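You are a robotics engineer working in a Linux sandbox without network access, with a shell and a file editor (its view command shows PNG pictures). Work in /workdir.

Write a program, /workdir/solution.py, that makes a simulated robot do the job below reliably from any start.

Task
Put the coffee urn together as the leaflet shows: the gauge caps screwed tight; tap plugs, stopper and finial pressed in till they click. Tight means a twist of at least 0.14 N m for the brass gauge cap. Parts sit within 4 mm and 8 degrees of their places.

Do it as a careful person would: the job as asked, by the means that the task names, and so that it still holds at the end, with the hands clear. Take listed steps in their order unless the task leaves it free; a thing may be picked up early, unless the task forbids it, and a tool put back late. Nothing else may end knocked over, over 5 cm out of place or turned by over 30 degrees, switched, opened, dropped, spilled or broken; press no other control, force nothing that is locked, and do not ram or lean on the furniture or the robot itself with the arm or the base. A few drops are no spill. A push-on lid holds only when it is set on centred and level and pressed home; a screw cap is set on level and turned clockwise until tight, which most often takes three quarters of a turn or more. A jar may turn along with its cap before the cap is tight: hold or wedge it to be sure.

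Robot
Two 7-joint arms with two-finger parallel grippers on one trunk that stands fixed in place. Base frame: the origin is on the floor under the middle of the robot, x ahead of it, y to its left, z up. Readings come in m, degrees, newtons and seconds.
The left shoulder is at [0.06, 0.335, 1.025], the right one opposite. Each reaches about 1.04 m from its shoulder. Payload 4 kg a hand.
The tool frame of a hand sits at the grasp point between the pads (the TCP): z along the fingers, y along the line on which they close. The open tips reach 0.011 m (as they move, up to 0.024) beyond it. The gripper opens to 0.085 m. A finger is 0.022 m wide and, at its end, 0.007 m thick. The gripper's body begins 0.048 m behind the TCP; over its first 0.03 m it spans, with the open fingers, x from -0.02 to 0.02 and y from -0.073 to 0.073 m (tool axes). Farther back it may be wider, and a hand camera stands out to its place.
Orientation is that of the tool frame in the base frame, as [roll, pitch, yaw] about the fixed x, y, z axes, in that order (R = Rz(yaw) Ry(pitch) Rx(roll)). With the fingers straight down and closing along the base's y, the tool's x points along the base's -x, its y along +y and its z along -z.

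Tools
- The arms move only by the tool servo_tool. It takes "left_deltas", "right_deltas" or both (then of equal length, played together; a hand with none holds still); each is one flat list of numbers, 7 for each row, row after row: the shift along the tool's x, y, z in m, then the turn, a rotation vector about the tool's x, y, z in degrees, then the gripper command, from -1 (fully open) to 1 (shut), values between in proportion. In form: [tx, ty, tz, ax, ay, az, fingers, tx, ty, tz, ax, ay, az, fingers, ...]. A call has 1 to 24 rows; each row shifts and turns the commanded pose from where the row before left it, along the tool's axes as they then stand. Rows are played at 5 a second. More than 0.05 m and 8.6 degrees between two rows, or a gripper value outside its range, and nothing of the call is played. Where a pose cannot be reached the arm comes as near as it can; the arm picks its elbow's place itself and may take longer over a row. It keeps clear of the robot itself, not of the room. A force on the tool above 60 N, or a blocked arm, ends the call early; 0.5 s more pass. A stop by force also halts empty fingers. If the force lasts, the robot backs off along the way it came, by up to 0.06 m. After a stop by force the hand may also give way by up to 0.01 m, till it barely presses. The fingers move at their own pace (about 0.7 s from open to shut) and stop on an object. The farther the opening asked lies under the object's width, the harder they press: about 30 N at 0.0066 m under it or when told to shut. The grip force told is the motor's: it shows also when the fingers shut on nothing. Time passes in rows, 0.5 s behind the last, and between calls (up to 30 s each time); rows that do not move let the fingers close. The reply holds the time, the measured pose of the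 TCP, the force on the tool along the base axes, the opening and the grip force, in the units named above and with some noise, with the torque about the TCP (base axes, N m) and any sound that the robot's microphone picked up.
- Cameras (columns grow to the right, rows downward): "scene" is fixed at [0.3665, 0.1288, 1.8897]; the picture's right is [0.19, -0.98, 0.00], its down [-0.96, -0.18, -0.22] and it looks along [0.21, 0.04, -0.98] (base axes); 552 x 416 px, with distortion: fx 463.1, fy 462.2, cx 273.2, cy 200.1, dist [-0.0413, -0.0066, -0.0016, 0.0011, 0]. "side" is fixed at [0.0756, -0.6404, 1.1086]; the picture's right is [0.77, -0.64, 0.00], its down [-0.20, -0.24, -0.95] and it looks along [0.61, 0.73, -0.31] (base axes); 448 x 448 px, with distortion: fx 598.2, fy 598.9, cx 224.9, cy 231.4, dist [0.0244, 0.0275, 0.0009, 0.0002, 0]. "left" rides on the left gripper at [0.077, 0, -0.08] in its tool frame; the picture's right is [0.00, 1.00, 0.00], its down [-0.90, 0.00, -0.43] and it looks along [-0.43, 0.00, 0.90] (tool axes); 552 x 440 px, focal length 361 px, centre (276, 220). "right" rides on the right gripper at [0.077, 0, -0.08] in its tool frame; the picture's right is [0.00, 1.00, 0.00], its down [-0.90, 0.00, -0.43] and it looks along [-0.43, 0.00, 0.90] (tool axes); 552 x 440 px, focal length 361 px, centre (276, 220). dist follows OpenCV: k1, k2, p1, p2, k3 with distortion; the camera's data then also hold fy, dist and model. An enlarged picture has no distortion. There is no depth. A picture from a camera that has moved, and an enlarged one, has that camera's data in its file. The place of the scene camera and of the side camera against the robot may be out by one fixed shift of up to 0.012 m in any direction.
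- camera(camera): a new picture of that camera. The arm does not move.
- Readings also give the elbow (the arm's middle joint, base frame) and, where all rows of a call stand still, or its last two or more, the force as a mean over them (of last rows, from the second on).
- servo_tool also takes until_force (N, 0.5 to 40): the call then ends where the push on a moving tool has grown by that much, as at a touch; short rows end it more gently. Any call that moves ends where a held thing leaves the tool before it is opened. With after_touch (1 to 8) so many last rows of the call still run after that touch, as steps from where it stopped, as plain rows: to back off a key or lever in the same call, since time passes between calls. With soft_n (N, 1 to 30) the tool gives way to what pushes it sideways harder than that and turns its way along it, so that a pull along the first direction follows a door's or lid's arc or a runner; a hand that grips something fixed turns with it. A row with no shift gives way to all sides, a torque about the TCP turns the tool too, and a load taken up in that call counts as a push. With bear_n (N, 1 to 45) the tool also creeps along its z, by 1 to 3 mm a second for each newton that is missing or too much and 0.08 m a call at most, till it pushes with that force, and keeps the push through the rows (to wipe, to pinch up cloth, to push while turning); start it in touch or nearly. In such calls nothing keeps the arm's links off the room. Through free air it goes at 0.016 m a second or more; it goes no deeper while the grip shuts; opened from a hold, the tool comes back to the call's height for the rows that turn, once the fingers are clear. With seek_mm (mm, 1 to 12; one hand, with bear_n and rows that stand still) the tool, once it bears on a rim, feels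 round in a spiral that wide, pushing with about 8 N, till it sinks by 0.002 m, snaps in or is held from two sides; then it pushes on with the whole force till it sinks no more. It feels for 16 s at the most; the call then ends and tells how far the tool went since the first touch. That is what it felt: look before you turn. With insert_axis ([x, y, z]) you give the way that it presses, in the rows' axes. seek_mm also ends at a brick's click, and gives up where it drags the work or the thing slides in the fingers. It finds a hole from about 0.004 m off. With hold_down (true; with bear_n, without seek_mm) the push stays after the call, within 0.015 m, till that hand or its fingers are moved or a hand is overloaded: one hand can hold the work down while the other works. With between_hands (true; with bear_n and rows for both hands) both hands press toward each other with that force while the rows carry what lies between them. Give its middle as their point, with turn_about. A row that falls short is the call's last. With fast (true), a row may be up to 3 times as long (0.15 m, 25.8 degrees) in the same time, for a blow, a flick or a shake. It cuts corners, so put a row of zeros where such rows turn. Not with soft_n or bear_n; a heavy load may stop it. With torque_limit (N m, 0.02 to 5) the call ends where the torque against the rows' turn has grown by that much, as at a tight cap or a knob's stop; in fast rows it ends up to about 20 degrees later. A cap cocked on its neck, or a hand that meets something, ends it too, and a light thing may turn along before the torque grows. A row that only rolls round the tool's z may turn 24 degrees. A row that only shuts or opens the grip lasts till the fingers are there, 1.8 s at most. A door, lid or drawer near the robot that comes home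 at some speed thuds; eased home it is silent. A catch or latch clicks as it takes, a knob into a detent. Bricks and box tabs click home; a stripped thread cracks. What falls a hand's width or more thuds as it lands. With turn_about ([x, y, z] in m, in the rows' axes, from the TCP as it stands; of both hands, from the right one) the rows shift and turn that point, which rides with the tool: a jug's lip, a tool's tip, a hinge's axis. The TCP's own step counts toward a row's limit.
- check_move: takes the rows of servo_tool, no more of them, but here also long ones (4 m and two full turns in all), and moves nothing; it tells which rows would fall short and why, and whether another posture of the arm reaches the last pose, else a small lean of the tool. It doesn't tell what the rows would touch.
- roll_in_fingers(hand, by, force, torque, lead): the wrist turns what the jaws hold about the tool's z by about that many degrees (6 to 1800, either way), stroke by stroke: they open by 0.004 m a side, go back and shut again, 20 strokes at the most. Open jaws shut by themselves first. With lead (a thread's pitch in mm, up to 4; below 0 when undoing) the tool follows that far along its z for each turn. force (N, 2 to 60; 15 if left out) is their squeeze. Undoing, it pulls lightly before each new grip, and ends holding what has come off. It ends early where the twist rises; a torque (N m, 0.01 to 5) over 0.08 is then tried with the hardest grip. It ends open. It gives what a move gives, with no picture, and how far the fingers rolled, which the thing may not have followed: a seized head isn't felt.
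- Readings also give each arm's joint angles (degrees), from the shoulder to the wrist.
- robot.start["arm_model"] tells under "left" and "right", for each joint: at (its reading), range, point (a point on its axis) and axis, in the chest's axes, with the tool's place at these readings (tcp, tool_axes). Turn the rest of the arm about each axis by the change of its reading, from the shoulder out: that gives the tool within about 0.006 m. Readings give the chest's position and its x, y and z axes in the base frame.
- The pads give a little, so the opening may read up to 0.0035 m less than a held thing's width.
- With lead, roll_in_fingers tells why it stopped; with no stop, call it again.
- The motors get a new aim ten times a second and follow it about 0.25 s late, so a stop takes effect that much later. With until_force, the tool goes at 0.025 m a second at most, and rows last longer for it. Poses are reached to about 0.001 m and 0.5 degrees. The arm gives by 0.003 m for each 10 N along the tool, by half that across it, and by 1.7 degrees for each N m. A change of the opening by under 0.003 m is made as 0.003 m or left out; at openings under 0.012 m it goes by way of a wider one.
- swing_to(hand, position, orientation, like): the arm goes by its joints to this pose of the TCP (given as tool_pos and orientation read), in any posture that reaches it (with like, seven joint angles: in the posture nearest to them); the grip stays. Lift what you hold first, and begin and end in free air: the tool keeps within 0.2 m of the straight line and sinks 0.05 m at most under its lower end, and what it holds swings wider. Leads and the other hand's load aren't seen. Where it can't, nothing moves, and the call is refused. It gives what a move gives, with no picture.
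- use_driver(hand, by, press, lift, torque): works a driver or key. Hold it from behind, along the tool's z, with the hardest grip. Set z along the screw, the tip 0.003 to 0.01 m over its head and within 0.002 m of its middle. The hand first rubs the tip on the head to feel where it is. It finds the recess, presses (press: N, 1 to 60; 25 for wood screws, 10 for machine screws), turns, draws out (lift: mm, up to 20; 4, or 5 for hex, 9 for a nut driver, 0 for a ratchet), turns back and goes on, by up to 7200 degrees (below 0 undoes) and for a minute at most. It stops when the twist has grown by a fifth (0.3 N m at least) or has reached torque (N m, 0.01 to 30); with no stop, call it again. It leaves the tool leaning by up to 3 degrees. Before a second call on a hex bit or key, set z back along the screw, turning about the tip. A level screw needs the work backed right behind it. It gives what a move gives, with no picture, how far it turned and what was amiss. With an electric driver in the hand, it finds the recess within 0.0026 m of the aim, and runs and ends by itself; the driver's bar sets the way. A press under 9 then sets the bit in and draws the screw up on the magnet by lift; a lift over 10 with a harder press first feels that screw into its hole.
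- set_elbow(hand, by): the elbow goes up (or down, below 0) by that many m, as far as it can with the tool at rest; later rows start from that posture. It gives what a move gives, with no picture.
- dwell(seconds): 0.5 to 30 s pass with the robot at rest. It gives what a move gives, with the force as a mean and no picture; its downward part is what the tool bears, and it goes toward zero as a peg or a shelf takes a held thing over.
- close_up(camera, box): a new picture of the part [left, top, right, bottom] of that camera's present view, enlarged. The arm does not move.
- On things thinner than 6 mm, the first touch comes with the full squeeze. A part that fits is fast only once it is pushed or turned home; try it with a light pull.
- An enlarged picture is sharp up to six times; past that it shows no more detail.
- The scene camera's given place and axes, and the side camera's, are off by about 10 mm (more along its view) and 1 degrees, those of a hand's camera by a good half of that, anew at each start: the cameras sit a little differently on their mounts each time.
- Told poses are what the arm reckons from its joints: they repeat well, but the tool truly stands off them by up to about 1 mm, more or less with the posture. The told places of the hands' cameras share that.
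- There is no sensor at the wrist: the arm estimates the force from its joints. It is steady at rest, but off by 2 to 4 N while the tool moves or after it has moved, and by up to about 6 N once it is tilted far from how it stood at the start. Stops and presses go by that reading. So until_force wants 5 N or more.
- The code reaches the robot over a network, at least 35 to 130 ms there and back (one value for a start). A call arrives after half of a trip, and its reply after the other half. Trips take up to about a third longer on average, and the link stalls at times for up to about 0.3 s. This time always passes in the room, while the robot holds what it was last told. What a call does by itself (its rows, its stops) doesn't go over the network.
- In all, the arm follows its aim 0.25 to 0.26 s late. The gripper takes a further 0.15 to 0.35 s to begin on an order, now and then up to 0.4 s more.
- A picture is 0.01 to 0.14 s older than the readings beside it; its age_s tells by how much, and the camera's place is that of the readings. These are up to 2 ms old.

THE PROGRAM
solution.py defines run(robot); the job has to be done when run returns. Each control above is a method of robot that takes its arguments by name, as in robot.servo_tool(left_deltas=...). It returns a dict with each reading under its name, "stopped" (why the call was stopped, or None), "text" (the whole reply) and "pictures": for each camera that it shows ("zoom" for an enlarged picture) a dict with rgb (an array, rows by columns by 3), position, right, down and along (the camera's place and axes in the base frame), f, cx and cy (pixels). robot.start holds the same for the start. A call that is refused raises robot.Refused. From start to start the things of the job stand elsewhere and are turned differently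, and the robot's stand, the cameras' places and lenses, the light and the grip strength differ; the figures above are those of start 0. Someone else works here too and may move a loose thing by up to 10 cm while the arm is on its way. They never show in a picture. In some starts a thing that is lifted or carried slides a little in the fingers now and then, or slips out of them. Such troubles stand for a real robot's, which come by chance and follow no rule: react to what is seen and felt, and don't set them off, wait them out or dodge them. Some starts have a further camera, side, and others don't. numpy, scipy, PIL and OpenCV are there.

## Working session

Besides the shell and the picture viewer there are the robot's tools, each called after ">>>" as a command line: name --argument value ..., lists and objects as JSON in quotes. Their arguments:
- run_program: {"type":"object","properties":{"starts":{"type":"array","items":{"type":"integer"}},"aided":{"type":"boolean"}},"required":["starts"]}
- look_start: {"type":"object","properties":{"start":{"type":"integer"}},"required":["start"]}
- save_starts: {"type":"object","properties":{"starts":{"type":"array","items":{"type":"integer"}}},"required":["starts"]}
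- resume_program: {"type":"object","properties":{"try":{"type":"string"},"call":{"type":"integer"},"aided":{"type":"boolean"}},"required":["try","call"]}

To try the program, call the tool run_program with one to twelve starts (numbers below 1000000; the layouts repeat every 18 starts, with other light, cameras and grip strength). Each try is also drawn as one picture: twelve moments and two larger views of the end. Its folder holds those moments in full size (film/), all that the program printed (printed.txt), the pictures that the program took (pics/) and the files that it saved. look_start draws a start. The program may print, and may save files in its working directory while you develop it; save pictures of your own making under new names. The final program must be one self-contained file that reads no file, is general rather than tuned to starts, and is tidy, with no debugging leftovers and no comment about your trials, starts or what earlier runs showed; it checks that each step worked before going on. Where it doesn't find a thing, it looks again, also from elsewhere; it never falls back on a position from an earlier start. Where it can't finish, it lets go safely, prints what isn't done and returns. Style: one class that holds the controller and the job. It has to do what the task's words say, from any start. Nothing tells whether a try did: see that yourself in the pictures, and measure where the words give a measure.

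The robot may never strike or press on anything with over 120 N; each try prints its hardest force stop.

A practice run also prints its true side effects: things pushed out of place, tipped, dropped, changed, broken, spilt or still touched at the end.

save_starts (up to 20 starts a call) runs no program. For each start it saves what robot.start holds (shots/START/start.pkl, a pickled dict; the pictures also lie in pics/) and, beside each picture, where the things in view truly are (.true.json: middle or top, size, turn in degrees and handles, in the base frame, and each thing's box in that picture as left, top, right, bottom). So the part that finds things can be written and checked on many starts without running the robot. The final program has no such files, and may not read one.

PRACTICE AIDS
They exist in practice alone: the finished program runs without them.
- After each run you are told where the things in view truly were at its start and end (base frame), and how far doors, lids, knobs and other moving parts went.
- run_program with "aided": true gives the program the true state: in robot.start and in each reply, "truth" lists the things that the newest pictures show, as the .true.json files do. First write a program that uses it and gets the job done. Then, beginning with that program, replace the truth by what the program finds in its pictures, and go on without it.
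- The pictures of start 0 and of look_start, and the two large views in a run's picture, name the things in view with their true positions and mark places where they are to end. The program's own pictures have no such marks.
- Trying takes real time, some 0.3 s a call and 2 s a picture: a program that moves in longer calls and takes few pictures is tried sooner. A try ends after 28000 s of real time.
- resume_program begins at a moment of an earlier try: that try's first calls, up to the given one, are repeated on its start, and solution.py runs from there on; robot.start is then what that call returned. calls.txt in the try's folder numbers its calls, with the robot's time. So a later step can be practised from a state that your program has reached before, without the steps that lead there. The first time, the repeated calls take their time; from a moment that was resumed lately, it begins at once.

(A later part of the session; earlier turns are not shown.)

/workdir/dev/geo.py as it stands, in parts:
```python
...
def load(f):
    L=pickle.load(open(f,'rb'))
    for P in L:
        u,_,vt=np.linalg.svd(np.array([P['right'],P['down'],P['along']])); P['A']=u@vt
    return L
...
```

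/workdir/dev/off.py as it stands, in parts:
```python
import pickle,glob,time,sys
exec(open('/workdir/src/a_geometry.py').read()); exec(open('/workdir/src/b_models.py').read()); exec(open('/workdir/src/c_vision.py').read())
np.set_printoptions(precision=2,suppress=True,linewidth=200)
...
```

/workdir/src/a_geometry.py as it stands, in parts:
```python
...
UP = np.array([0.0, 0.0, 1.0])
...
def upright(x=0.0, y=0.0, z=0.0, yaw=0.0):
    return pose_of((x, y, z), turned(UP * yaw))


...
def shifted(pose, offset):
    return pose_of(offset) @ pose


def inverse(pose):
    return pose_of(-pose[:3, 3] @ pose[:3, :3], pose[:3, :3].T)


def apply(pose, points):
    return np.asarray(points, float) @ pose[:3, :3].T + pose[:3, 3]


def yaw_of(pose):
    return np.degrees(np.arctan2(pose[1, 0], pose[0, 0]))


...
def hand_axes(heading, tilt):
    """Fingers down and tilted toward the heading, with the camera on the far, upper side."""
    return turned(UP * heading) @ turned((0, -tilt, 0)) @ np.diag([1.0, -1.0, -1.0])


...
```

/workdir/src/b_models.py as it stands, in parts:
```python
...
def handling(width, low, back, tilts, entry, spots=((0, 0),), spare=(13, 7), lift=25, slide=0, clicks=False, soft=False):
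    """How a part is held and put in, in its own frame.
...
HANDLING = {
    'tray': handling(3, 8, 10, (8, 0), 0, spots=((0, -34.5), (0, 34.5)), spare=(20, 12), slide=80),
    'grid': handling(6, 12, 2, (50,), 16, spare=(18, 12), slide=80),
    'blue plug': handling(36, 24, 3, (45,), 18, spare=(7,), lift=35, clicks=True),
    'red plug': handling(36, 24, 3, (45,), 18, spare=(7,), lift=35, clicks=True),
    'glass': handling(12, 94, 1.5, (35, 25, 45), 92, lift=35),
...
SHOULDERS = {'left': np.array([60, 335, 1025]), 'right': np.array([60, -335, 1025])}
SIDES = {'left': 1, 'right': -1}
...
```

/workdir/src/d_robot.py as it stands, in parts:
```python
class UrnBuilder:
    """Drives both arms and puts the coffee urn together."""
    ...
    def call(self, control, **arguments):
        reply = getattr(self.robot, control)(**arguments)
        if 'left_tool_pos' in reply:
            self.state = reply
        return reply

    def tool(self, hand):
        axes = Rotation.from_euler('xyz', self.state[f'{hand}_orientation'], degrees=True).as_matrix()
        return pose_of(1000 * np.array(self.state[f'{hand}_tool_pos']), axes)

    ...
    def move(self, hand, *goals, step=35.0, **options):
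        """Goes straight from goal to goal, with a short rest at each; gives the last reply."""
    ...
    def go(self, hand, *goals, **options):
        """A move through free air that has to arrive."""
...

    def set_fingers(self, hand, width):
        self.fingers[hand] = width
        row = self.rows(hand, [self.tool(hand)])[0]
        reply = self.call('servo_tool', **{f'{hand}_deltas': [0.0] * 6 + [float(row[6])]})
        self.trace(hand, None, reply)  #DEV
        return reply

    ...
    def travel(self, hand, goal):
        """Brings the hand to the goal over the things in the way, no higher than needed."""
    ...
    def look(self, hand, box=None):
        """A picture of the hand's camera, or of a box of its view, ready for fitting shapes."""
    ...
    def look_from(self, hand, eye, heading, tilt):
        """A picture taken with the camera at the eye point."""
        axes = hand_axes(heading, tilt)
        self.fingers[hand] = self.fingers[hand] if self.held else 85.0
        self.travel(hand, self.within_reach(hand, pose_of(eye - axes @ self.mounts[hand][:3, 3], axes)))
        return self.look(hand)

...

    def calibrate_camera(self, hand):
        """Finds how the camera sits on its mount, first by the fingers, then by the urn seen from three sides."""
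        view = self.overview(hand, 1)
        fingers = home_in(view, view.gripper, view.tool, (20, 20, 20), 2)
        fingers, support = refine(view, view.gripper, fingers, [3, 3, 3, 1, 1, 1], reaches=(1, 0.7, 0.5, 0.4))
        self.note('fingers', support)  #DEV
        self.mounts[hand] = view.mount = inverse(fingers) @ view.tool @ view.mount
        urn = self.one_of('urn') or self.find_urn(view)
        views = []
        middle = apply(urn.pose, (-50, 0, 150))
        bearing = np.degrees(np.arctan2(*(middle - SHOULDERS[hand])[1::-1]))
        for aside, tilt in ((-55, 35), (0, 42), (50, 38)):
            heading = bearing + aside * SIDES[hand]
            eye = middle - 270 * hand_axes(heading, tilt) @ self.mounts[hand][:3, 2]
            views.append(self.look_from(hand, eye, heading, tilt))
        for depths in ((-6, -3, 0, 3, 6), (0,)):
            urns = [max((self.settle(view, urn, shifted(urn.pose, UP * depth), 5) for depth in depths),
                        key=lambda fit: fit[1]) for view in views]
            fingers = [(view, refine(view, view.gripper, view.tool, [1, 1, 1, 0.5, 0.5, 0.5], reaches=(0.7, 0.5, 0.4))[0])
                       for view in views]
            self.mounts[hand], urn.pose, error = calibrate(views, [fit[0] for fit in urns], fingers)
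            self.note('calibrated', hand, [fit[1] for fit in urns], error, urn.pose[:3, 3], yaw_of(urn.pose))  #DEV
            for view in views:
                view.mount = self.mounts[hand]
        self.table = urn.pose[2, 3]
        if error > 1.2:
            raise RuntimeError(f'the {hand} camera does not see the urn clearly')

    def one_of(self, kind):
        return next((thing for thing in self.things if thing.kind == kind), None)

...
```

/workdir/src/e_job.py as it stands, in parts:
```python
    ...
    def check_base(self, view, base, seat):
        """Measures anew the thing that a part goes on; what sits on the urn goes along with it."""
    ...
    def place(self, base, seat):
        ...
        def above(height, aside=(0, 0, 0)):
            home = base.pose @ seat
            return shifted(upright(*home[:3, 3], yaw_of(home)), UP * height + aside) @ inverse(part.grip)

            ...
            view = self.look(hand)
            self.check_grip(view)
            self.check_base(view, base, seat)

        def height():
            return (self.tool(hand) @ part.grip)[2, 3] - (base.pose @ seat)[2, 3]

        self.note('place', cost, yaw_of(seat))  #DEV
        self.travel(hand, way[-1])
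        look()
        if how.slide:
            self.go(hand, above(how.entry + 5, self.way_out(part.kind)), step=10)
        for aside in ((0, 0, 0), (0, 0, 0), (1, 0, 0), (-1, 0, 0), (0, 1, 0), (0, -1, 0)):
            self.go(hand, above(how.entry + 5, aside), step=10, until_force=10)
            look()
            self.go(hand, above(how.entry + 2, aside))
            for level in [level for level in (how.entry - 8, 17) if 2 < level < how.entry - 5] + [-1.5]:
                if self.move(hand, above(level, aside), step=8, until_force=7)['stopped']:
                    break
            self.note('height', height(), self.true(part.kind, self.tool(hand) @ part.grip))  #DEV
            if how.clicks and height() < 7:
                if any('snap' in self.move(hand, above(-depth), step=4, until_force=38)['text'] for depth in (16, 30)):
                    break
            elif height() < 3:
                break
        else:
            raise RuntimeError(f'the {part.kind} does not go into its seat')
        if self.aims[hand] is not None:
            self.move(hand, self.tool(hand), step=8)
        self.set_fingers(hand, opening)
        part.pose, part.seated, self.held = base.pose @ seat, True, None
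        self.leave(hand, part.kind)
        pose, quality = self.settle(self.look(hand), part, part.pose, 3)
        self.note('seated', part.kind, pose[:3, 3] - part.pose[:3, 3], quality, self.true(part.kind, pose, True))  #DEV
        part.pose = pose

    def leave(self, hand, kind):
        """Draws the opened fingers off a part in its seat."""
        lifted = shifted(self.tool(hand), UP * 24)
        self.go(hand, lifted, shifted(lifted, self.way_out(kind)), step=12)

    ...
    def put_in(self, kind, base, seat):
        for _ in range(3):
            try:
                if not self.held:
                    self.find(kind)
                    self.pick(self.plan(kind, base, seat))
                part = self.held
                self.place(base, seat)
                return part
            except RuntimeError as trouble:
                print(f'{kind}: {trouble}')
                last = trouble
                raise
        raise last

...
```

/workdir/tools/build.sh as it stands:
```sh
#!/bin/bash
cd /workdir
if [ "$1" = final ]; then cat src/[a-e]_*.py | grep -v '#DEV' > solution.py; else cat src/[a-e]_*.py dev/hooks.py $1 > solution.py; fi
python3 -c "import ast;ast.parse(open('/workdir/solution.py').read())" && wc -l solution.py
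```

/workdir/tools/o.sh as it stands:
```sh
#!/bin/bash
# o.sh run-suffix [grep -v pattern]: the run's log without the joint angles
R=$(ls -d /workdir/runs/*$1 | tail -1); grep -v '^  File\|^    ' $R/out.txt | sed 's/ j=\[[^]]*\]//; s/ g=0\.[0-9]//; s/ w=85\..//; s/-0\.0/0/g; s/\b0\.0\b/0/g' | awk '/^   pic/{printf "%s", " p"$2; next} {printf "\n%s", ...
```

```bash
cd /workdir; python3 - <<'E'
p='src/b_models.py'; s=open(p).read()
s=s.replace("'tray': handling(3, 8, 10, (8, 0), 0,","'tray': handling(3, 8, 10, (8, 0), 8,")
open(p,'w').write(s)
p='src/e_job.py'; s=open(p).read()
s=s.replace("""        self.travel(hand, way[-1])
        look()
""","""        if part.kind == 'tray':
            self.check_base(self.view_of_urn(hand, -15, 40), base, seat)
        self.travel(hand, way[-1])
        look()
""")
open(p,'w').write(s)
p='src/d_robot.py'; s=open(p).read()
s=s.replace("""        views = []
        middle = apply(urn.pose, (-50, 0, 150))
        bearing = np.degrees(np.arctan2(*(middle - SHOULDERS[hand])[1::-1]))
        for aside, tilt in ((-55, 35), (0, 42), (50, 38)):
            heading = bearing + aside * SIDES[hand]
            eye = middle - 270 * hand_axes(heading, tilt) @ self.mounts[hand][:3, 2]
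            views.append(self.look_from(hand, eye, heading, tilt))
""","""        views = [self.view_of_urn(hand, aside, tilt) for aside, tilt in ((-55, 35), (0, 42), (50, 38))]
""")
s=s.replace("""    def calibrate_camera(self, hand):""","""    def view_of_urn(self, hand, aside, tilt):
        \"\"\"A near picture of the urn, from so many degrees off the arm's line to it.\"\"\"
        middle = apply(self.one_of('urn').pose, (-50, 0, 150))
        heading = np.degrees(np.arctan2(*(middle - SHOULDERS[hand])[1::-1])) + aside * SIDES[hand]
        return self.look_from(hand, middle - 270 * hand_axes(heading, tilt) @ self.mounts[hand][:3, 2], heading, tilt)

    def calibrate_camera(self, hand):""")
open(p,'w').write(s)
E
sed -i 's/\/^   pic\//\/^   pic \//' tools/o.sh; sed -i "s/self.view_of_urn(hand, -15, 40)/self.view_of_urn(hand, 15, 40)/" src/e_job.py; tools/build.sh; grep -n calibrated runs/023_start0/out.txt
```

```text
1177 solution.py
15:   calibrated left (0.68 0.68 0.68) 0.28 [716.2 108.7 719.9] -0.67
16:   calibrated left (0.68 0.68 0.68) 0.29 [716.1 108.9 719.7] -0.33
40:   calibrated right (0.67 0.69 0.69) 0.30 [716.3 110.2 719.9] -0.20
41:   calibrated right (0.67 0.69 0.69) 0.28 [716.2 110.2 719.9] -0.24
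```

>>> run_program --starts '[0]' --aided true

```text
start 0: the program ran to its end; ended at 204 s after 143 calls; force stops 0; side effects: urn tap0 is still touched; picture: runs/024_start0/film.png
truly, at the start (base frame, m): inner coffee pot middle [0.769, 0.288, 0.78], turned -90.0 degrees; brass filter basket middle [0.785, 0.478, 0.75], turned -98.0 degrees; water spreader middle [0.597, 0.505, 0.733], turned -81.0 degrees; domed urn lid middle [0.835, -0.137, 0.765], turned -102.0 degrees; urn drip tray middle [0.545, 0.327, 0.73], turned -81.0 degrees; black drip grid middle [0.65, 0.311, 0.734], turned -90.0 degrees; gauge glass middle [0.648, -0.075, 0.777], turned -95.0 degrees; orange gauge seal middle [0.552, -0.048, 0.724], turned -111.0 degrees; gauge glass middle [0.645, -0.122, 0.777], turned -95.0 degrees; orange gauge seal middle [0.546, -0.117, 0.724], turned -94.0 degrees; brass finial middle [0.718, -0.119, 0.738], turned -112.0 degrees; brass gauge cap middle [0.536, -0.157, 0.734], turned -94.0 degrees; blue tap plug middle [0.641, -0.172, 0.748], turned -95.0 degrees; brass gauge cap middle [0.52, -0.212, 0.734], turned -87.0 degrees; red tap plug middle [0.636, -0.228, 0.748], turned -95.0 degrees; black filler stopper middle [0.549, -0.276, 0.734], turned -121.0 degrees
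truly, at the end (base frame, m): inner coffee pot middle [0.769, 0.288, 0.78], turned -90.0 degrees; brass filter basket middle [0.785, 0.478, 0.75], turned -98.0 degrees; water spreader middle [0.597, 0.505, 0.733], turned -81.0 degrees; domed urn lid middle [0.835, -0.137, 0.765], turned -102.0 degrees; urn drip tray middle [0.567, 0.11, 0.734], turned -90.0 degrees; black drip grid middle [0.567, 0.111, 0.742], turned -90.0 degrees; gauge glass middle [0.648, -0.075, 0.777], turned -95.0 degrees; orange gauge seal middle [0.552, -0.048, 0.724], turned -111.0 degrees; gauge glass middle [0.645, -0.122, 0.777], turned -95.0 degrees; orange gauge seal middle [0.546, -0.117, 0.724], turned -94.0 degrees; brass finial middle [0.718, -0.119, 0.738], turned -112.0 degrees; brass gauge cap middle [0.536, -0.157, 0.734], turned -94.0 degrees; blue tap plug middle [0.567, 0.149, 0.842], turned -88.0 degrees; brass gauge cap middle [0.52, -0.212, 0.734], turned -87.0 degrees; red tap plug middle [0.636, -0.228, 0.748], turned -95.0 degrees; black filler stopper middle [0.549, -0.276, 0.734], turned -121.0 degrees
blue plug: the blue plug does not go into its seat
Traceback (most recent call last):
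RuntimeError: the blue plug does not go into its seat
spent {'servo_tool': (69, 58), 'swing_to': (4, 7), 'check_move': (20, 6), 'camera': (33, 17), 'close_up': (17, 9)} 132 cpu 36
```

```bash
cd /workdir; W=200 tools/o.sh start0 | sed -n '/^#64 /,$p' | grep -v '^   share' | sed 's/\["stopped in row.*the force on the tool changed.*/STOP/' | head -90
```

```text
(no output)
```

```bash
cd /workdir; cat > tools/o.sh <<'E'
#!/bin/bash
# o.sh run-suffix: the run's log without the joint angles
R=$(ls -d /workdir/runs/*$1 | tail -1); grep -v '^  File\|^    ' $R/out.txt | sed 's/ j=\[[^]]*\]//; s/ g=0\.[0-9]//; s/ w=85\..//; s/-0\.0\b/0/g; s/\b0\.0\b/0/g; s/.stopped in row [0-9]* ([a-z]* hand): the force on the tool changed[^"]*"/STOP/' | awk '/^   pic /{printf "%s", " p"$2; next} {printf "\n%s", $0} END{print ""}' | cut -c1-${W:-220}
E
tools/o.sh start0 | sed -n '/place/,$p' | head -100
```

```text
   place 3.37 -90.00
#66 t=95 l [586.6 109.8 1021.1] e[0.8 -0.2 0.3][0.1 -0.1 0] F[0.3 1.0 -2.0] w=2.7 g=25.5  p30
   share 0.54
   base urn [-1.0 -0.2 0.7] -0.23 0.67
#69 t=100 l [451.3 109.5 767.5] e[-0.8 -0.2 -0.7][0 0.3 0.2] F[0.4 -0.1 -2.2] w=2.7 g=24.9  p31
   grip (0.66 0.66) [-0.1 0.1 -0.1] [-0.5 0.7 0.1] | true-est [0.9 0.6 0.1] tilt 0
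   share 0.06
#71 t=101 l [451.1 110.1 769.8] e[0.4 -0.3 0.9][0 -0.2 0.1] F[-0.6 0.4 -1.2] w=2.7 g=25.3 
#72 t=105 l [530.0 109.5 768.4] e[-0.7 -0.5 -0.4][0.1 0 -0.4] F[0 0.1 -0.8] w=2.7 g=25.4  p32
   grip (0.74 0.74) [0 -0.3 0.7] [0.1 0.5 -0.1] | true-est [1.3 0.5 -1.0] tilt 1
   share 0.19
   base urn [0.9 -1.3 0] -0.49 0.93
#74 t=107 l [532.1 109.1 765.4] e[0.1 -0.1 0.3][0.1 -0.2 0.3] F[-2.9 -0.5 -0.3] w=2.7 g=25.5 
#75 t=109 l [530.5 108.9 757.6] e[-1.5 -0.3 4.0][0.2 -0.3 0] F[-3.4 0.3 0.6] w=3.1 g=25.7 [STOP]
   height 2.68 | true-est [1.7 1.2 1.7] tilt 4
#76 t=111 l [530.3 109.1 757.7]  F[-0.5 -0.5 0.3] w=15.0 
#77 t=114 l [451.4 109.8 781.0] e[1.1 0 -0.7][-0.1 0.4 0] F[0.1 0.5 -0.5] w=15.0  p33
   seated tray [-1.3 0.6 -0.1] 0.61 | true-est [0.6 0.5 0.5] tilt 0 at [-151.0 0 14.0] z [4.0 24.0] yaw -90.0
#80 t=118 l [567.1 381.0 1103.4] e[-0.7 0.4 0][-0.2 -0.2 0] F[0.6 -0.1 -3.1]  p34
   pick grid left 12.75 24 -0.69 130.00
#83 t=122 l [634.6 311.1 794.1] e[0.2 -0.1 -0.3][0.2 0.1 0] F[0.7 1.0 -2.7] w=24.1  p35
   before [2.2 -2.2 0.3] 0.73 | true-est [0 2.1 1.3] tilt 0
#85 t=123 l [636.3 309.7 779.6] e[-0.2 0.7 -0.1][0.2 0.1 0] F[0.7 1.6 -2.6] w=24.1 
#86 t=125 l [636.5 308.7 755.7] e[0 -0.3 1.0][-0.3 -0.1 -0.1] F[0.7 0.7 1.1] w=24.1 
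#87 t=126 l [636.5 308.7 756.1]  F[-1.0 -0.4 1.7] w=6.1 g=28.6 
#88 t=128 l [636.7 308.6 793.2] e[0.2 -0.4 -1.5][-0.3 0.1 0] F[0.1 1.6 -2.5] w=6.1 g=28.5  p36
   grip (0.95 0.95) [0 0 2.0] [0 0.5 0] | true-est [0.7 1.7 -1.1] tilt 0
   place 9.47 90.00
#91 t=134 l [471.7 110.2 782.9] e[0.1 0.1 -0.6][0.1 0.3 -0.1] F[1.2 -0.6 -3.8] w=6.1 g=28.2  p37
   grip (0.91 0.91) [0.2 0.1 0] [0 0 0] | true-est [1.4 1.7 -0.9] tilt 1
   share 0.88
   base tray [0 -1.4 -0.1] -90.12 0.74
#93 t=136 l [471.8 109.5 783.9] e[0.4 0.5 0.5][0.3 -0.2 0] F[-0.2 1.0 -1.9] w=6.1 g=28.3 
#94 t=140 l [551.9 109.0 782.7] e[0.5 0.7 -0.6][-0.2 0.1 0] F[-0.8 0.4 -3.8] w=6.1 g=28.7  p38
   grip (0.54 0.54) [0.3 0 0.2] [0 -0.5 -0.1] | true-est [1.0 1.2 -1.0] tilt 0
   share 0.01
#96 t=142 l [550.9 107.7 780.4] e[-0.6 -0.6 0.1][0.1 0 0.1] F[-0.5 1.4 -3.9] w=6.1 g=28.9 
#97 t=143 l [552.1 108.9 770.5] e[0.6 0.6 0.2][0.1 0 0.2] F[1.3 0.8 -2.7] w=6.1 g=28.7 
#98 t=144 l [551.7 107.6 763.8] e[0.2 -0.7 3.0][0.1 -0.3 0.2] F[1.5 0.9 3.5] w=6.1 g=28.4 
   height 1.61 | true-est [1.2 1.4 -1.0] tilt 0
#99 t=145 l [551.6 107.5 763.9] e[-0.1 -0.1 0.1][0 0.1 0] F[2.5 0.7 -1.3] w=6.1 g=28.8 
#100 t=146 l [551.6 107.5 763.9]  F[2.0 0.9 -1.7] w=18.0 
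#101 t=149 l [471.5 107.9 787.6] e[-0.1 -0.3 -0.3][0 0 0] F[1.7 -0.1 -1.2] w=18.0  p39
   seated grid [0 1.7 0] 0.24 | true-est [1.6 1.2 0.5] tilt 0 at [-150.0 1.0 22.0] z [8.0 36.0] yaw -90.0
#103 t=152 l [470.4 107.7 1119.7] e[-1.1 -0.2 -0.3][0 -0.1 0] F[0.6 1.8 -2.9] w=18.0 
#104 t=159 lswing [469.6 409.7 1119.9] e[-0.4 -0.3 -0.1][0.1 0 -0.1] F[-0.6 1.5 -1.6] w=18.0 
#106 t=161 r [571.5 -165.7 1102.6] e[-0.2 0.5 -0.5][-0.1 0 0] F[-0.9 1.2 2.1]  p40
   pick blue plug right 6.24 43 -4.05 135.00
#109 t=165 r [629.6 -169.6 824.0] e[-0.4 0.2 0.2][0 0.2 0] F[-1.9 2.3 2.7] w=42.8  p41
   before [-0.9 -1.5 0] 0.41 | true-est [0.4 0.1 1.3] tilt 0
#111 t=167 r [629.2 -170.7 808.7] e[0.1 0 -0.1][0.1 0 -0.1] F[-0.8 2.6 3.4] w=42.8 
#112 t=169 r [629.2 -170.3 774.1] e[0.1 0.4 0.3][0.1 0 -0.1] F[-0.4 1.5 3.0] w=42.8 
#113 t=171 r [629.1 -170.3 774.3]  F[-0.4 1.5 3.3] w=36.4 g=29.5 
#114 t=173 r [629.3 -170.8 823.2] e[0.2 -0.1 -0.6][-0.3 -0.2 -0.1] F[-1.1 2.9 2.2] w=36.4 g=29.8  p42
   grip (0.58 0.59) [-0.5 -0.4 0.4] [-0.4 0.9 0.5] | true-est [0.4 -0.4 0.8] tilt 1
   place 1.68 0.00
#117 t=179 r [554.3 146.7 899.3] e[-1.1 -1.0 0.4][0.1 0.1 0.4] F[-2.4 2.9 2.1] w=36.4 g=29.3  p43
   grip (0.48 0.49) [-0.5 0.1 0.7] [0.1 0.2 -0.2] | true-est [1.4 0 -0.1] tilt 1
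   share 0.41
   base urn [-0.4 1.6 -1.4] 0.06 0.68
#119 t=181 r [555.7 150.3 879.2] e[0.4 0.6 0.4][0 -0.3 -0.4] F[-1.4 3.3 3.3] w=36.4 g=29.7  p44
   grip (0.38 0.39) [-0.6 -0.2 0.6] [-0.2 0.5 0] | true-est [1.1 -0.1 -0.7] tilt 1
   share 0.26
   base urn [-0.1 -0.1 -0.2] 0.13 0.64
#121 t=182 r [554.8 149.2 875.1] e[-0.5 -0.4 0.2][-0.2 0.3 0] F[-1.4 3.5 3.0] w=36.4 g=30.3 
#122 t=184 r [554.7 150.5 871.2] e[-0.6 0.9 6.3][-0.3 0.3 -0.2] F[-1.8 3.0 2.6] w=36.4 g=30.3 [STOP]
   height 16.20 | true-est [1.1 -0.3 -0.7] tilt 1
#123 t=185 r [555.2 149.0 878.2] e[-0.1 -0.6 0.3][0.4 -0.1 -0.2] F[-1.1 2.6 2.3] w=36.4 g=29.8  p45
   grip (0.43 0.44) [-0.4 -0.2 0.2] [-0.2 0.7 0.1] | true-est [1.6 0 -1.0] tilt 2
   share 0.25
   base urn [-0.2 -0.1 0] 0.09 0.64
#125 t=186 r [554.9 150.2 875.0] e[0 0.7 0.4][-0.3 0 0.5] F[-1.4 3.2 2.8] w=36.4 g=29.7 
#126 t=187 r [554.9 149.8 872.3] e[0 0.3 7.7][-0.3 0 -0.1] F[-2.1 3.0 2.1] w=36.4 g=29.8 [STOP]
   height 17.75 | true-est [1.7 0.4 -0.2] tilt 2
#127 t=188 r [555.8 150.2 877.2] e[-0.1 0.7 -0.4][0.2 0.1 0] F[-2.4 2.5 2.1] w=36.4 g=29.8  p46
   grip (0.36 0.39) [0 -0.1 0.2] [-0.2 -0.1 0] | true-est [1.8 -0.2 -1.3] tilt 2
   share 0.26
   base urn [0.4 0.3 0.1] 0.13 0.64
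#129 t=190 r [557.0 149.1 874.8] e[0.7 -0.7 0.3][0 0 -0.1] F[-2.6 2.7 2.1] w=36.4 g=29.9 
#130 t=191 r [555.2 150.3 872.5] e[-1.1 0.5 8.0][0 0 -0.1] F[-2.6 2.0 2.5] w=36.4 g=30.2 [STOP]
   height 18.02 | true-est [1.4 -0.2 -0.6] tilt 2
#131 t=192 r [553.9 149.8 877.3] e[-0.4 0 -0.2][0 0 0] F[-1.8 2.1 2.4] w=36.4 g=29.6  p47
   grip (0.35 0.35) [0.5 0.3 0.4] [0.2 -0.8 -0.2] | true-est [1.5 0 -1.7] tilt 2
   share 0.25
   base urn [-0.3 -0.2 0.2] 0.17 0.63
#133 t=194 r [555.0 149.3 875.1] e[0.8 -0.1 0.6][-0.1 0 0.1] F[-2.1 2.6 3.1] w=36.4 g=29.9 
#134 t=195 r [554.3 149.8 868.2] e[0.1 0.4 3.7][0 -0.2 -0.1] F[-3.2 1.2 8.9] w=36.4 g=29.5 
#135 t=196 r [554.2 149.8 861.9] e[0 0.4 8.9][0.1 -0.2 -0.1] F[-1.6 2.6 3.0] w=36.4 g=29.9 [STOP]
   height 7.44 | true-est [1.4 0 -1.2] tilt 1
#136 t=198 r [555.6 149.7 877.8] e[0.4 -0.7 0.3][-0.1 0 0] F[-1.1 2.8 1.8] w=36.4 g=29.5  p48
   grip (0.39 0.42) [-0.1 -0.2 0.3] [-0.2 -0.1 -0.2] | true-est [1.2 0.3 -1.4] tilt 1
   share 0.25
   base urn [0.3 -0.1 -0.1] 0.12 0.63
#138 t=199 r [555.1 150.7 874.8] e[-0.5 0.3 0.7][0 0 0.2] F[-1.5 2.3 2.2] w=36.4 g=29.8 
#139 t=200 r [555.0 149.9 871.6] e[-0.6 -0.5 7.5][-0.1 0.2 0.2] F[-1.6 1.2 1.5] w=36.4 g=29.6 [STOP]
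   height 17.43 | true-est [0.9 0 -1.2] tilt 1
#140 t=201 r [556.4 148.8 878.2] e[0.8 0.4 1.1][0.2 -0.3 -0.2] F[-0.2 2.2 2.5] w=36.4 g=29.7  p49
   grip (0.38 0.41) [0.5 0.2 -0.1] [0.1 -0.6 -0.1] | true-est [1.0 -0.1 -1.8] tilt 2
   share 0.26
   base urn [0 0.2 -0.1] 0.12 0.60
```

```bash
cd /workdir; sed -n '119,123p' runs/024_start0/calls.txt | cut -c1-200; cat > dev/x1.py <<'E'

def run(robot):
    import types
    b=UrnBuilder.__new__(UrnBuilder); b.robot=robot; b.state=robot.start; b.fingers={'left':85,'right':0}; b.aims={'left':None,'right':None}
    b.views=[]; b.n=0; b.spent={}; b.truth=None
    h='right'
    T=b.tool(h)
    b.go(h,shifted(T,(2.2,0,0)))
    T=b.tool(h)
    r=b.call('servo_tool',right_deltas=[0,0,0,0,0,0,1.0]*2,bear_n=25,seek_mm=3,insert_axis=(-UP@T[:3,:3]).tolist())
    b.trace(h,T,r); print(r['text'][:600])
    b.trace(h,T,b.call('dwell',seconds=1))
    r=b.set_fingers(h,43)
E
tools/build.sh dev/x1.py
```

```text
119 180.8 s servo_tool
120 180.9 s camera
121 182.2 s servo_tool
122 183.5 s servo_tool
123 184.7 s servo_tool
1190 solution.py
```

>>> resume_program --try "024_start0" --call 121

```text
start 0: the program ran to its end; ended at 190 s after 4 calls; force stops 0; side effects: none; picture: runs/025_start0/film.png
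truly, at the start (base frame, m): inner coffee pot middle [0.769, 0.288, 0.78], turned -90.0 degrees; brass filter basket middle [0.785, 0.478, 0.75], turned -98.0 degrees; water spreader middle [0.597, 0.505, 0.733], turned -81.0 degrees; domed urn lid middle [0.835, -0.137, 0.765], turned -102.0 degrees; urn drip tray middle [0.545, 0.327, 0.73], turned -81.0 degrees; black drip grid middle [0.65, 0.311, 0.734], turned -90.0 degrees; gauge glass middle [0.648, -0.075, 0.777], turned -95.0 degrees; orange gauge seal middle [0.552, -0.048, 0.724], turned -111.0 degrees; gauge glass middle [0.645, -0.122, 0.777], turned -95.0 degrees; orange gauge seal middle [0.546, -0.117, 0.724], turned -94.0 degrees; brass finial middle [0.718, -0.119, 0.738], turned -112.0 degrees; brass gauge cap middle [0.536, -0.157, 0.734], turned -94.0 degrees; blue tap plug middle [0.641, -0.172, 0.748], turned -95.0 degrees; brass gauge cap middle [0.52, -0.212, 0.734], turned -87.0 degrees; red tap plug middle [0.636, -0.228, 0.748], turned -95.0 degrees; black filler stopper middle [0.549, -0.276, 0.734], turned -121.0 degrees
truly, at the end (base frame, m): inner coffee pot middle [0.769, 0.288, 0.78], turned -90.0 degrees; brass filter basket middle [0.785, 0.478, 0.75], turned -98.0 degrees; water spreader middle [0.597, 0.505, 0.733], turned -81.0 degrees; domed urn lid middle [0.835, -0.137, 0.765], turned -102.0 degrees; urn drip tray middle [0.567, 0.11, 0.734], turned -90.0 degrees; black drip grid middle [0.567, 0.111, 0.742], turned -90.0 degrees; gauge glass middle [0.648, -0.075, 0.777], turned -95.0 degrees; orange gauge seal middle [0.552, -0.048, 0.724], turned -111.0 degrees; gauge glass middle [0.645, -0.122, 0.777], turned -95.0 degrees; orange gauge seal middle [0.546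, -0.117, 0.724], turned -94.0 degrees; brass finial middle [0.718, -0.119, 0.738], turned -112.0 degrees; brass gauge cap middle [0.536, -0.157, 0.734], turned -94.0 degrees; blue tap plug middle [0.567, 0.15, 0.831], turned -89.0 degrees; brass gauge cap middle [0.52, -0.212, 0.734], turned -87.0 degrees; red tap plug middle [0.636, -0.228, 0.748], turned -95.0 degrees; black filler stopper middle [0.549, -0.276, 0.734], turned -121.0 degrees
#1 t=183 r [557.3 149.3 874.6] e[0.4 0.0 -0.2][0.0 0.0 0.0] F[-1.7 3.5 3.0] w=36.4 g=29.8 j=[72,50,21,84,48,33,-100] 
#2 t=187 r [554.4 150.1 856.8] e[-2.9 0.8 -17.8][0.1 -0.5 -0.5] F[-1.5 3.3 3.5] w=36.4 g=30.2 j=[73,52,23,84,49,31,-103] ['the right tool went since the first touch: [-0.0023,-0.0001,-0.017]','heard: snap','stopped in row 2 (right hand): it sank and bears again,or is held from two sides; the commanded pose is now the measured one']
t: 187.2
left_tool_pos: [0.4698, 0.4101, 1.1202]
left_orientation: [-179.9, -25.0, -0.1]
left_wrist_force: [-0.2, -1.3, -1.9]
left_mean force: [-0.01, 0.05, -1.22]
left_ft_torque: [0.16, -0.08, 0.1]
left_width: 0.018
left_gripper_force: 0.0
left_joint angles: [-14.2, -2.9, 1.8, 101.1, -7.8, 57.9, 18.8]
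left_elbow: [0.038, 0.3301, 1.4451]
right_tool_pos: [0.5544, 0.1501, 0.8568]
right_orientation: [-179.1, -46.8, -1.3]
right_wrist_force: [-1.5, 3.3, 3.5]
right_mean force: [-4.31, 2.01, 12.1]
right_ft_torque: [-0.35, 0.27, -0.41]
right_width: 0.0364
right_gripper_force: 30.2
right_joint angles: 
#3 t=189 r [554.4 150.1 856.9] e[-2.9 0.8 -17.7][0.1 -0.5 -0.5] F[-1.7 2.9 3.9] w=36.4 g=29.8 j=[73,52,23,84,49,31,-103] 
#4 t=190 r [554.4 150.0 856.7]  F[-1.8 2.6 3.3] w=43.2 g=0.1 j=[73,52,23,84,49,31,-103]
```

```bash
cd /workdir; python3 - <<'E'
p='src/e_job.py'; s=open(p).read()
a=s.index("        for aside in ((0, 0, 0), (0, 0, 0), (1, 0, 0)")
b=s.index("        if self.aims[hand] is not None:")
s=s[:a]+"""        for _ in range(3):
            self.move(hand, above(how.entry + 5), step=10, until_force=10)
            look()
            self.go(hand, above(how.entry + 2))
            if self.insert(part, base.pose @ seat):
                break
        else:
            raise RuntimeError(f'the {part.kind} does not go into its seat')
"""+s[b:]
s=s.replace("""        def height():
            return (self.tool(hand) @ part.grip)[2, 3] - (base.pose @ seat)[2, 3]

""","")
s=s.replace("""    def leave(self, hand, kind):""","""    def insert(self, part, home):
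        \"\"\"Lowers the held part from just over its guides, feeling for the way where it lands on a rim.\"\"\"
        hand, how = part.hand, HANDLING[part.kind]
        start = upright(*home[:3, 3], yaw_of(home)) @ inverse(part.grip)

        def height():
            return self.tool(hand)[2, 3] - start[2, 3]

        for _ in range(3):
            for level in [level for level in (how.entry - 8, 17) if 2 < level < min(how.entry, height()) - 5] + [-1.5]:
                if self.move(hand, shifted(start, UP * level), step=8, until_force=8)['stopped']:
                    break
            self.note('height', height(), self.true(part.kind, self.tool(hand) @ part.grip))  #DEV
            if how.clicks:
                return any('snap' in self.bear_down(hand, force)['text'] for force in (26, 36)) and height() < 3
            if height() < 3:
                return True
            before = height()
            self.bear_down(hand, 9)
            if height() > before - 1.5:
                return False
            start[:2, 3] = self.tool(hand)[:2, 3]
        return False

    def leave(self, hand, kind):""")
open(p,'w').write(s)
p='src/d_robot.py'; s=open(p).read()
s=s.replace("""    def set_fingers(self, hand, width):""","""    def bear_down(self, hand, force):
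        \"\"\"Pushes straight down, feeling round for a hole till the tool sinks.\"\"\"
        self.aims[hand] = None
        rows = self.rows(hand, [self.tool(hand)] * 2)
        reply = self.call('servo_tool', **{f'{hand}_deltas': rows.ravel().tolist()}, bear_n=force, seek_mm=3,
                          insert_axis=(-UP @ self.tool(hand)[:3, :3]).tolist())
        self.trace(hand, None, reply, 'bear')  #DEV
        return reply

    def set_fingers(self, hand, width):""")
open(p,'w').write(s)
E
tools/build.sh
```

```text
1200 solution.py
```

>>> run_program --starts '[0]' --aided true

```text
start 0: the program ran to its end; ended at 369 s after 193 calls; force stops 0; side effects: none; picture: runs/026_start0/film.png
truly, at the start (base frame, m): inner coffee pot middle [0.769, 0.288, 0.78], turned -90.0 degrees; brass filter basket middle [0.785, 0.478, 0.75], turned -98.0 degrees; water spreader middle [0.597, 0.505, 0.733], turned -81.0 degrees; domed urn lid middle [0.835, -0.137, 0.765], turned -102.0 degrees; urn drip tray middle [0.545, 0.327, 0.73], turned -81.0 degrees; black drip grid middle [0.65, 0.311, 0.734], turned -90.0 degrees; gauge glass middle [0.648, -0.075, 0.777], turned -95.0 degrees; orange gauge seal middle [0.552, -0.048, 0.724], turned -111.0 degrees; gauge glass middle [0.645, -0.122, 0.777], turned -95.0 degrees; orange gauge seal middle [0.546, -0.117, 0.724], turned -94.0 degrees; brass finial middle [0.718, -0.119, 0.738], turned -112.0 degrees; brass gauge cap middle [0.536, -0.157, 0.734], turned -94.0 degrees; blue tap plug middle [0.641, -0.172, 0.748], turned -95.0 degrees; brass gauge cap middle [0.52, -0.212, 0.734], turned -87.0 degrees; red tap plug middle [0.636, -0.228, 0.748], turned -95.0 degrees; black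 filler stopper middle [0.549, -0.276, 0.734], turned -121.0 degrees
truly, at the end (base frame, m): inner coffee pot middle [0.769, 0.288, 0.78], turned -90.0 degrees; brass filter basket middle [0.785, 0.478, 0.75], turned -98.0 degrees; water spreader middle [0.597, 0.505, 0.733], turned -81.0 degrees; domed urn lid middle [0.835, -0.137, 0.765], turned -102.0 degrees; urn drip tray middle [0.566, 0.109, 0.734], turned -90.0 degrees; black drip grid middle [0.566, 0.108, 0.742], turned -90.0 degrees; gauge glass middle [0.677, 0.22, 0.728], turned -49.0 degrees; orange gauge seal middle [0.552, -0.048, 0.724], turned -111.0 degrees; gauge glass middle [0.645, -0.122, 0.777], turned -95.0 degrees; orange gauge seal middle [0.546, -0.117, 0.724], turned -94.0 degrees; brass finial middle [0.718, -0.119, 0.738], turned -112.0 degrees; brass gauge cap middle [0.536, -0.157, 0.734], turned -94.0 degrees; blue tap plug middle [0.567, 0.15, 0.831], turned -91.0 degrees; brass gauge cap middle [0.52, -0.212, 0.734], turned -87.0 degrees; red tap plug middle [0.567, 0.07, 0.831], turned -92.0 degrees; black filler stopper middle [0.549, -0.276, 0.734], turned -121.0 degrees
glass: the right hand did not get where it should: out of reach
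Traceback (most recent call last):
RuntimeError: the right hand did not get where it should: out of reach
spent {'servo_tool': (102, 141), 'swing_to': (4, 6), 'check_move': (26, 7), 'camera': (42, 21), 'close_up': (17, 9), 'dwell': (2, 1)} 221 cpu 37
```

```bash
cd /workdir; tools/o.sh start0 | grep -v '^#\|share' | sed -n '/pick blue/,/pick glass/p' | cut -c1-150;  tools/o.sh start0 | sed -n '/pick glass/,$p' | head -70
```

```text
   pick blue plug right 5.96 43 -4.36 135.00
   before [-1.2 -1.0 0] 0.38 | true-est [1.1 0.2 1.5] tilt 0
   grip (0.55 0.56) [1.0 -0.4 0.3] [-0.2 -0.5 -0.1] | true-est [0.2 0.3 0.6] tilt 1
   place 1.64 0.00
   grip (0.38 0.43) [-0.1 0 0] [-0.1 0.4 0.2] | true-est [0.7 0.1 1.0] tilt 1
   base urn [-0.7 1.6 -1.0] 0.17 0.65
   grip (0.38 0.43) [0 -0.3 -0.3] [-0.2 0.4 -0.1] | true-est [0.2 0.6 1.6] tilt 1
   base urn [0.2 -0.4 0.1] 0.02 0.58
   height 4.67 | true-est [0.4 0 1.6] tilt 1
   seated blue plug [0.7 0.2 0] 0.53 | true-est [-0.1 0.7 1.3] tilt 1 at [-150.0 40.0 111.0] z [90.0 132.0] yaw -91.0
   confirm glass [648.4 -74.5 723.4] 0.12 0.30 ()
   pick red plug right 1.59 43 -4.91 135.00
   before [-0.2 -1.3 0] 0.33 | true-est [-0.4 0.2 1.6] tilt 0
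   grip (0.50 0.50) [-0.5 -0.7 -0.3] [-0.4 0.3 -0.7] | true-est [0 0.3 1.8] tilt 0
   place 1.24 0.00
   grip (0.36 0.47) [-6.0 -0.1 0.4] [-0.1 9.5 0] | true-est [2.8 0.6 1.8] tilt 1
   base urn [0.6 0.4 0.1] 0.17 0.70
   grip (0.25 0.38) [5.1 -0.1 0.1] [-0.1 -7.0 -0.1] | true-est [-0.3 0.6 1.7] tilt 10
   base urn [0 -0.2 0] 0.16 0.62
   height 14.37 | true-est [-0.1 0.5 2.1] tilt 3
   grip (0.39 0.40) [-0.8 0.1 0.3] [0 1.1 0.3] | true-est [-0.9 0.2 2.1] tilt 0
   base urn [0.3 -0.1 -0.2] 0.17 0.62
   height 4.17 | true-est [-0.2 -0.3 2.5] tilt 1
   grip (0.47 0.47) [-0.5 0.2 0.5] [0 1.2 0] | true-est [-1.6 0.1 1.9] tilt 4
   base urn [0.1 0.2 0] 0.25 0.62
   height 4.20 | true-est [-0.9 -0.4 2.4] tilt 2
   seated red plug [0.1 1.1 0] 0.52 | true-est [-0.5 -0.5 1.7] tilt 1 at [-150.0 -40.0 111.0] z [90.0 133.0] yaw -92.0
   pick glass right 7.85 25 25.40 145.00
   pick glass right 7.85 25 25.40 145.00
#173 t=327 r [642.1 -78.4 893.1] e[-0.5 -1.1 -0.5][-0.2 0.1 -0.4] F[-0.4 0.8 0.9] w=24.8  p55
   before [1.3 0.2 0] 0.54 | true-est [-1.7 -0.7 1.1] tilt 0
#175 t=328 r [644.6 -76.2 877.9] e[0.7 0.9 -0.7][-0.1 0.2 0.2] F[-1.2 1.3 1.1] w=24.8 
#176 t=330 r [644.0 -77.1 844.3] e[0.1 0 0.7][0 -0.3 0.2] F[-0.7 1.2 1.2] w=24.8 
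#177 t=332 r [644.0 -76.9 844.1]  F[-1.0 1.1 1.3] w=11.9 g=29.6 
#178 t=334 r [643.6 -77.0 893.6] e[-0.3 0.1 0][0 0 0.2] F[-1.2 1.5 0.7] w=11.9 g=29.9  p56
   grip (0.54 0.71) [-17.6 -1.1 1.1] [-0.3 8.7 0] | true-est [7.3 4.4 1.3] tilt 0
   place 4.83 45.00
#181 t=338 r [617.8 143.8 1057.5] e[0.8 -0.8 0.4][0.1 -0.3 -0.4] F[-1.2 0.4 2.5] w=11.9 g=30.4  p57
   grip (0.50 0.48) [-1.4 0.3 -0.4] [0.2 0.8 0] | true-est [5.6 6.8 2.5] tilt 9
   share 0.53
   base urn [0.3 0.8 -0.1] 0.06 0.72
#183 t=340 r [617.9 145.8 1039.2] e[0.3 -0.2 -0.1][-0.1 0.3 0.3] F[-1.5 -0.2 1.3] w=11.9 g=29.7  p58
   grip (0.44 0.46) [-0.3 0.1 0.2] [0 0.2 0] | true-est [5.8 6.9 2.7] tilt 9
   share 0.52
   base urn [-0.2 0 -0.1] 0.03 0.72
#185 t=342 r [617.3 146.3 1035.9] e[-0.2 0.3 -0.2][0.4 0 -0.1] F[-1.6 0.2 1.5] w=11.9 g=30.0 
#186 t=343 r [617.8 146.1 1026.2] e[0.3 0.1 0.1][-0.1 0 -0.1] F[-2.0 -0.6 2.9] w=11.9 g=30.0 
#187 t=347 r [618.5 147.1 960.4] e[1.0 1.1 1.3][0.2 -0.4 -0.3] F[1.0 2.1 4.0] w=11.9 g=30.1 
#188 t=348 r [618.2 145.9 948.0] e[0.7 -0.1 7.4][0.3 -0.5 0.3] F[0.7 2.0 10.0] w=11.9 g=30.1 
   height 5.94 | true-est [24.5 25.1 19.7] tilt 51
#189 t=362 rbear [611.1 150.0 941.4]  F[-3.1 0.1 11.8] w=11.6 g=29.7 ['the right tool went since the first touch: [-0.0071,0.0044,-0.0065]']
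#190 t=364 r [611.4 150.0 941.0] e[0.3 0 0.4][0.2 -0.4 0] F[-3.2 -0.2 11.5] w=11.6 g=29.9 
   height -1.06 | true-est [32.4 32.3 40.8] tilt 81
#191 t=366 r [611.4 150.0 940.6]  F[-1.4 0.6 2.4] w=18.4 ['heard: thud']
#192 t=368 r [611.6 150.1 974.7] e[0.2 0.1 -7.9][-0.5 0.4 0] F[-0.8 0.6 2.2] w=18.4 
glass: the right hand did not get where it should: out of reach
Traceback (most recent call last):
RuntimeError: the right hand did not get where it should: out of reach

spent {'servo_tool': (102, 141), 'swing_to': (4, 6), 'check_move': (26, 7), 'camera': (42, 21), 'close_up': (17, 9), 'dwell': (2, 1)} 221 cpu 37
```

```bash
cd /workdir; tools/o.sh start0 | sed -n '/pick blue/,/pick glass/p' | grep -A4 height | grep -v 'share\|grip\|base' | cut -c1-250; python3 - <<'E'
import pickle
L=pickle.load(open('/workdir/runs/026_start0/log.pkl','rb'))
print([t for t in L[57]['truth'] if 'glass' in t['name']][0])
E
```

```text
   height 4.67 | true-est [0.4 0 1.6] tilt 1
#126 t=213 rbear [555.8 148.9 859.6]  F[-4.6 6.0 7.6] w=36.0 g=29.9 ['the right tool went since the first touch: [0.0018,0.0001,-0.0012]']
#127 t=220 rbear [554.1 150.2 855.1]  F[-3.1 1.2 3.8] w=36.0 g=30.2 ['the right tool went since the first touch: [-0.0016,0.0011,-0.0045]','heard: snap','stopped in row 2 (right hand): it sank and bears again,or is held 
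#128 t=221 r [554.2 150.2 855.0]  F[-1.0 2.4 2.4] w=42.8 
#129 t=223 r [554.7 150.2 896.6] e[0.5 0 -0.4][0 0 -0.1] F[-1.5 2.9 2.8] w=42.8  p44
--
   height 14.37 | true-est [-0.1 0.5 2.1] tilt 3
#150 t=250 rbear [553.8 69.5 859.4]  F[-1.6 2.1 4.1] w=36.0 g=29.4 ['the right tool went since the first touch: [-0.0012,-0.0002,-0.011]','stopped in row 2 (right hand): it sank and bears again,or is held from two sides;
#151 t=258 rbear [553.5 68.9 859.0]  F[-0.1 2.6 3.2] w=36.0 g=29.5 ['the right tool went since the first touch: [-0.0003,-0.0007,-0.0008]','stopped in row 2 (right hand): it sank and bears again,or is held from two sides
#152 t=259 r [555.4 70.0 879.7] e[-0.1 0.3 0.1][-0.1 -0.4 0.3] F[-2.0 1.7 1.9] w=36.0 g=29.4  p51
--
   height 4.17 | true-est [-0.2 -0.3 2.5] tilt 1
#157 t=281 rbear [556.0 68.6 858.5]  F[-7.3 -0.9 11.0] w=36.0 g=30.0 ['the right tool went since the first touch: [0.0007,-0.0008,-0.0013]']
#158 t=297 rbear [554.5 69.6 857.9]  F[-3.6 -0.7 8.1] w=36.0 g=29.6 ['the right tool went since the first touch: [-0.0015,0.0007,-0.0009]']
#159 t=299 r [556.9 71.0 875.3] e[1.3 1.4 -3.6][0.2 0 -0.1] F[-2.3 2.8 1.1] w=36.0 g=29.2  p52
--
   height 4.20 | true-est [-0.9 -0.4 2.4] tilt 2
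#165 t=316 rbear [554.7 71.4 854.0]  F[-0.8 2.9 2.2] w=36.0 g=29.9 ['the right tool went since the first touch: [-0.0015,0.0019,-0.0056]','heard: snap','stopped in row 2 (right hand): it sank and bears again,or is held f
#166 t=318 r [554.7 71.5 854.0]  F[-0.8 3.5 2.3] w=42.8 
#167 t=320 r [555.4 71.5 896.1] e[0.7 0 0.1][0.1 0 0.1] F[-0.6 2.4 2.7] w=42.8  p53
   seated red plug [0.1 1.1 0] 0.52 | true-est [-0.5 -0.5 1.7] tilt 1 at [-150.0 -40.0 111.0] z [90.0 133.0] yaw -92.0
{'name': 'gauge glass', 'centre': [0.629, 0.155, 0.992], 'size': [0.012, 0.012, 0.105], 'yaw': -75.0, 'tilt': 9, 'foot_top_z': [0.939, 1.045]}
```

```bash
cd /workdir; python3 tools/pv.py start0 47 48 55 56 57 58 c=3 s=0.9 n=1
```

```text
(no output)
```

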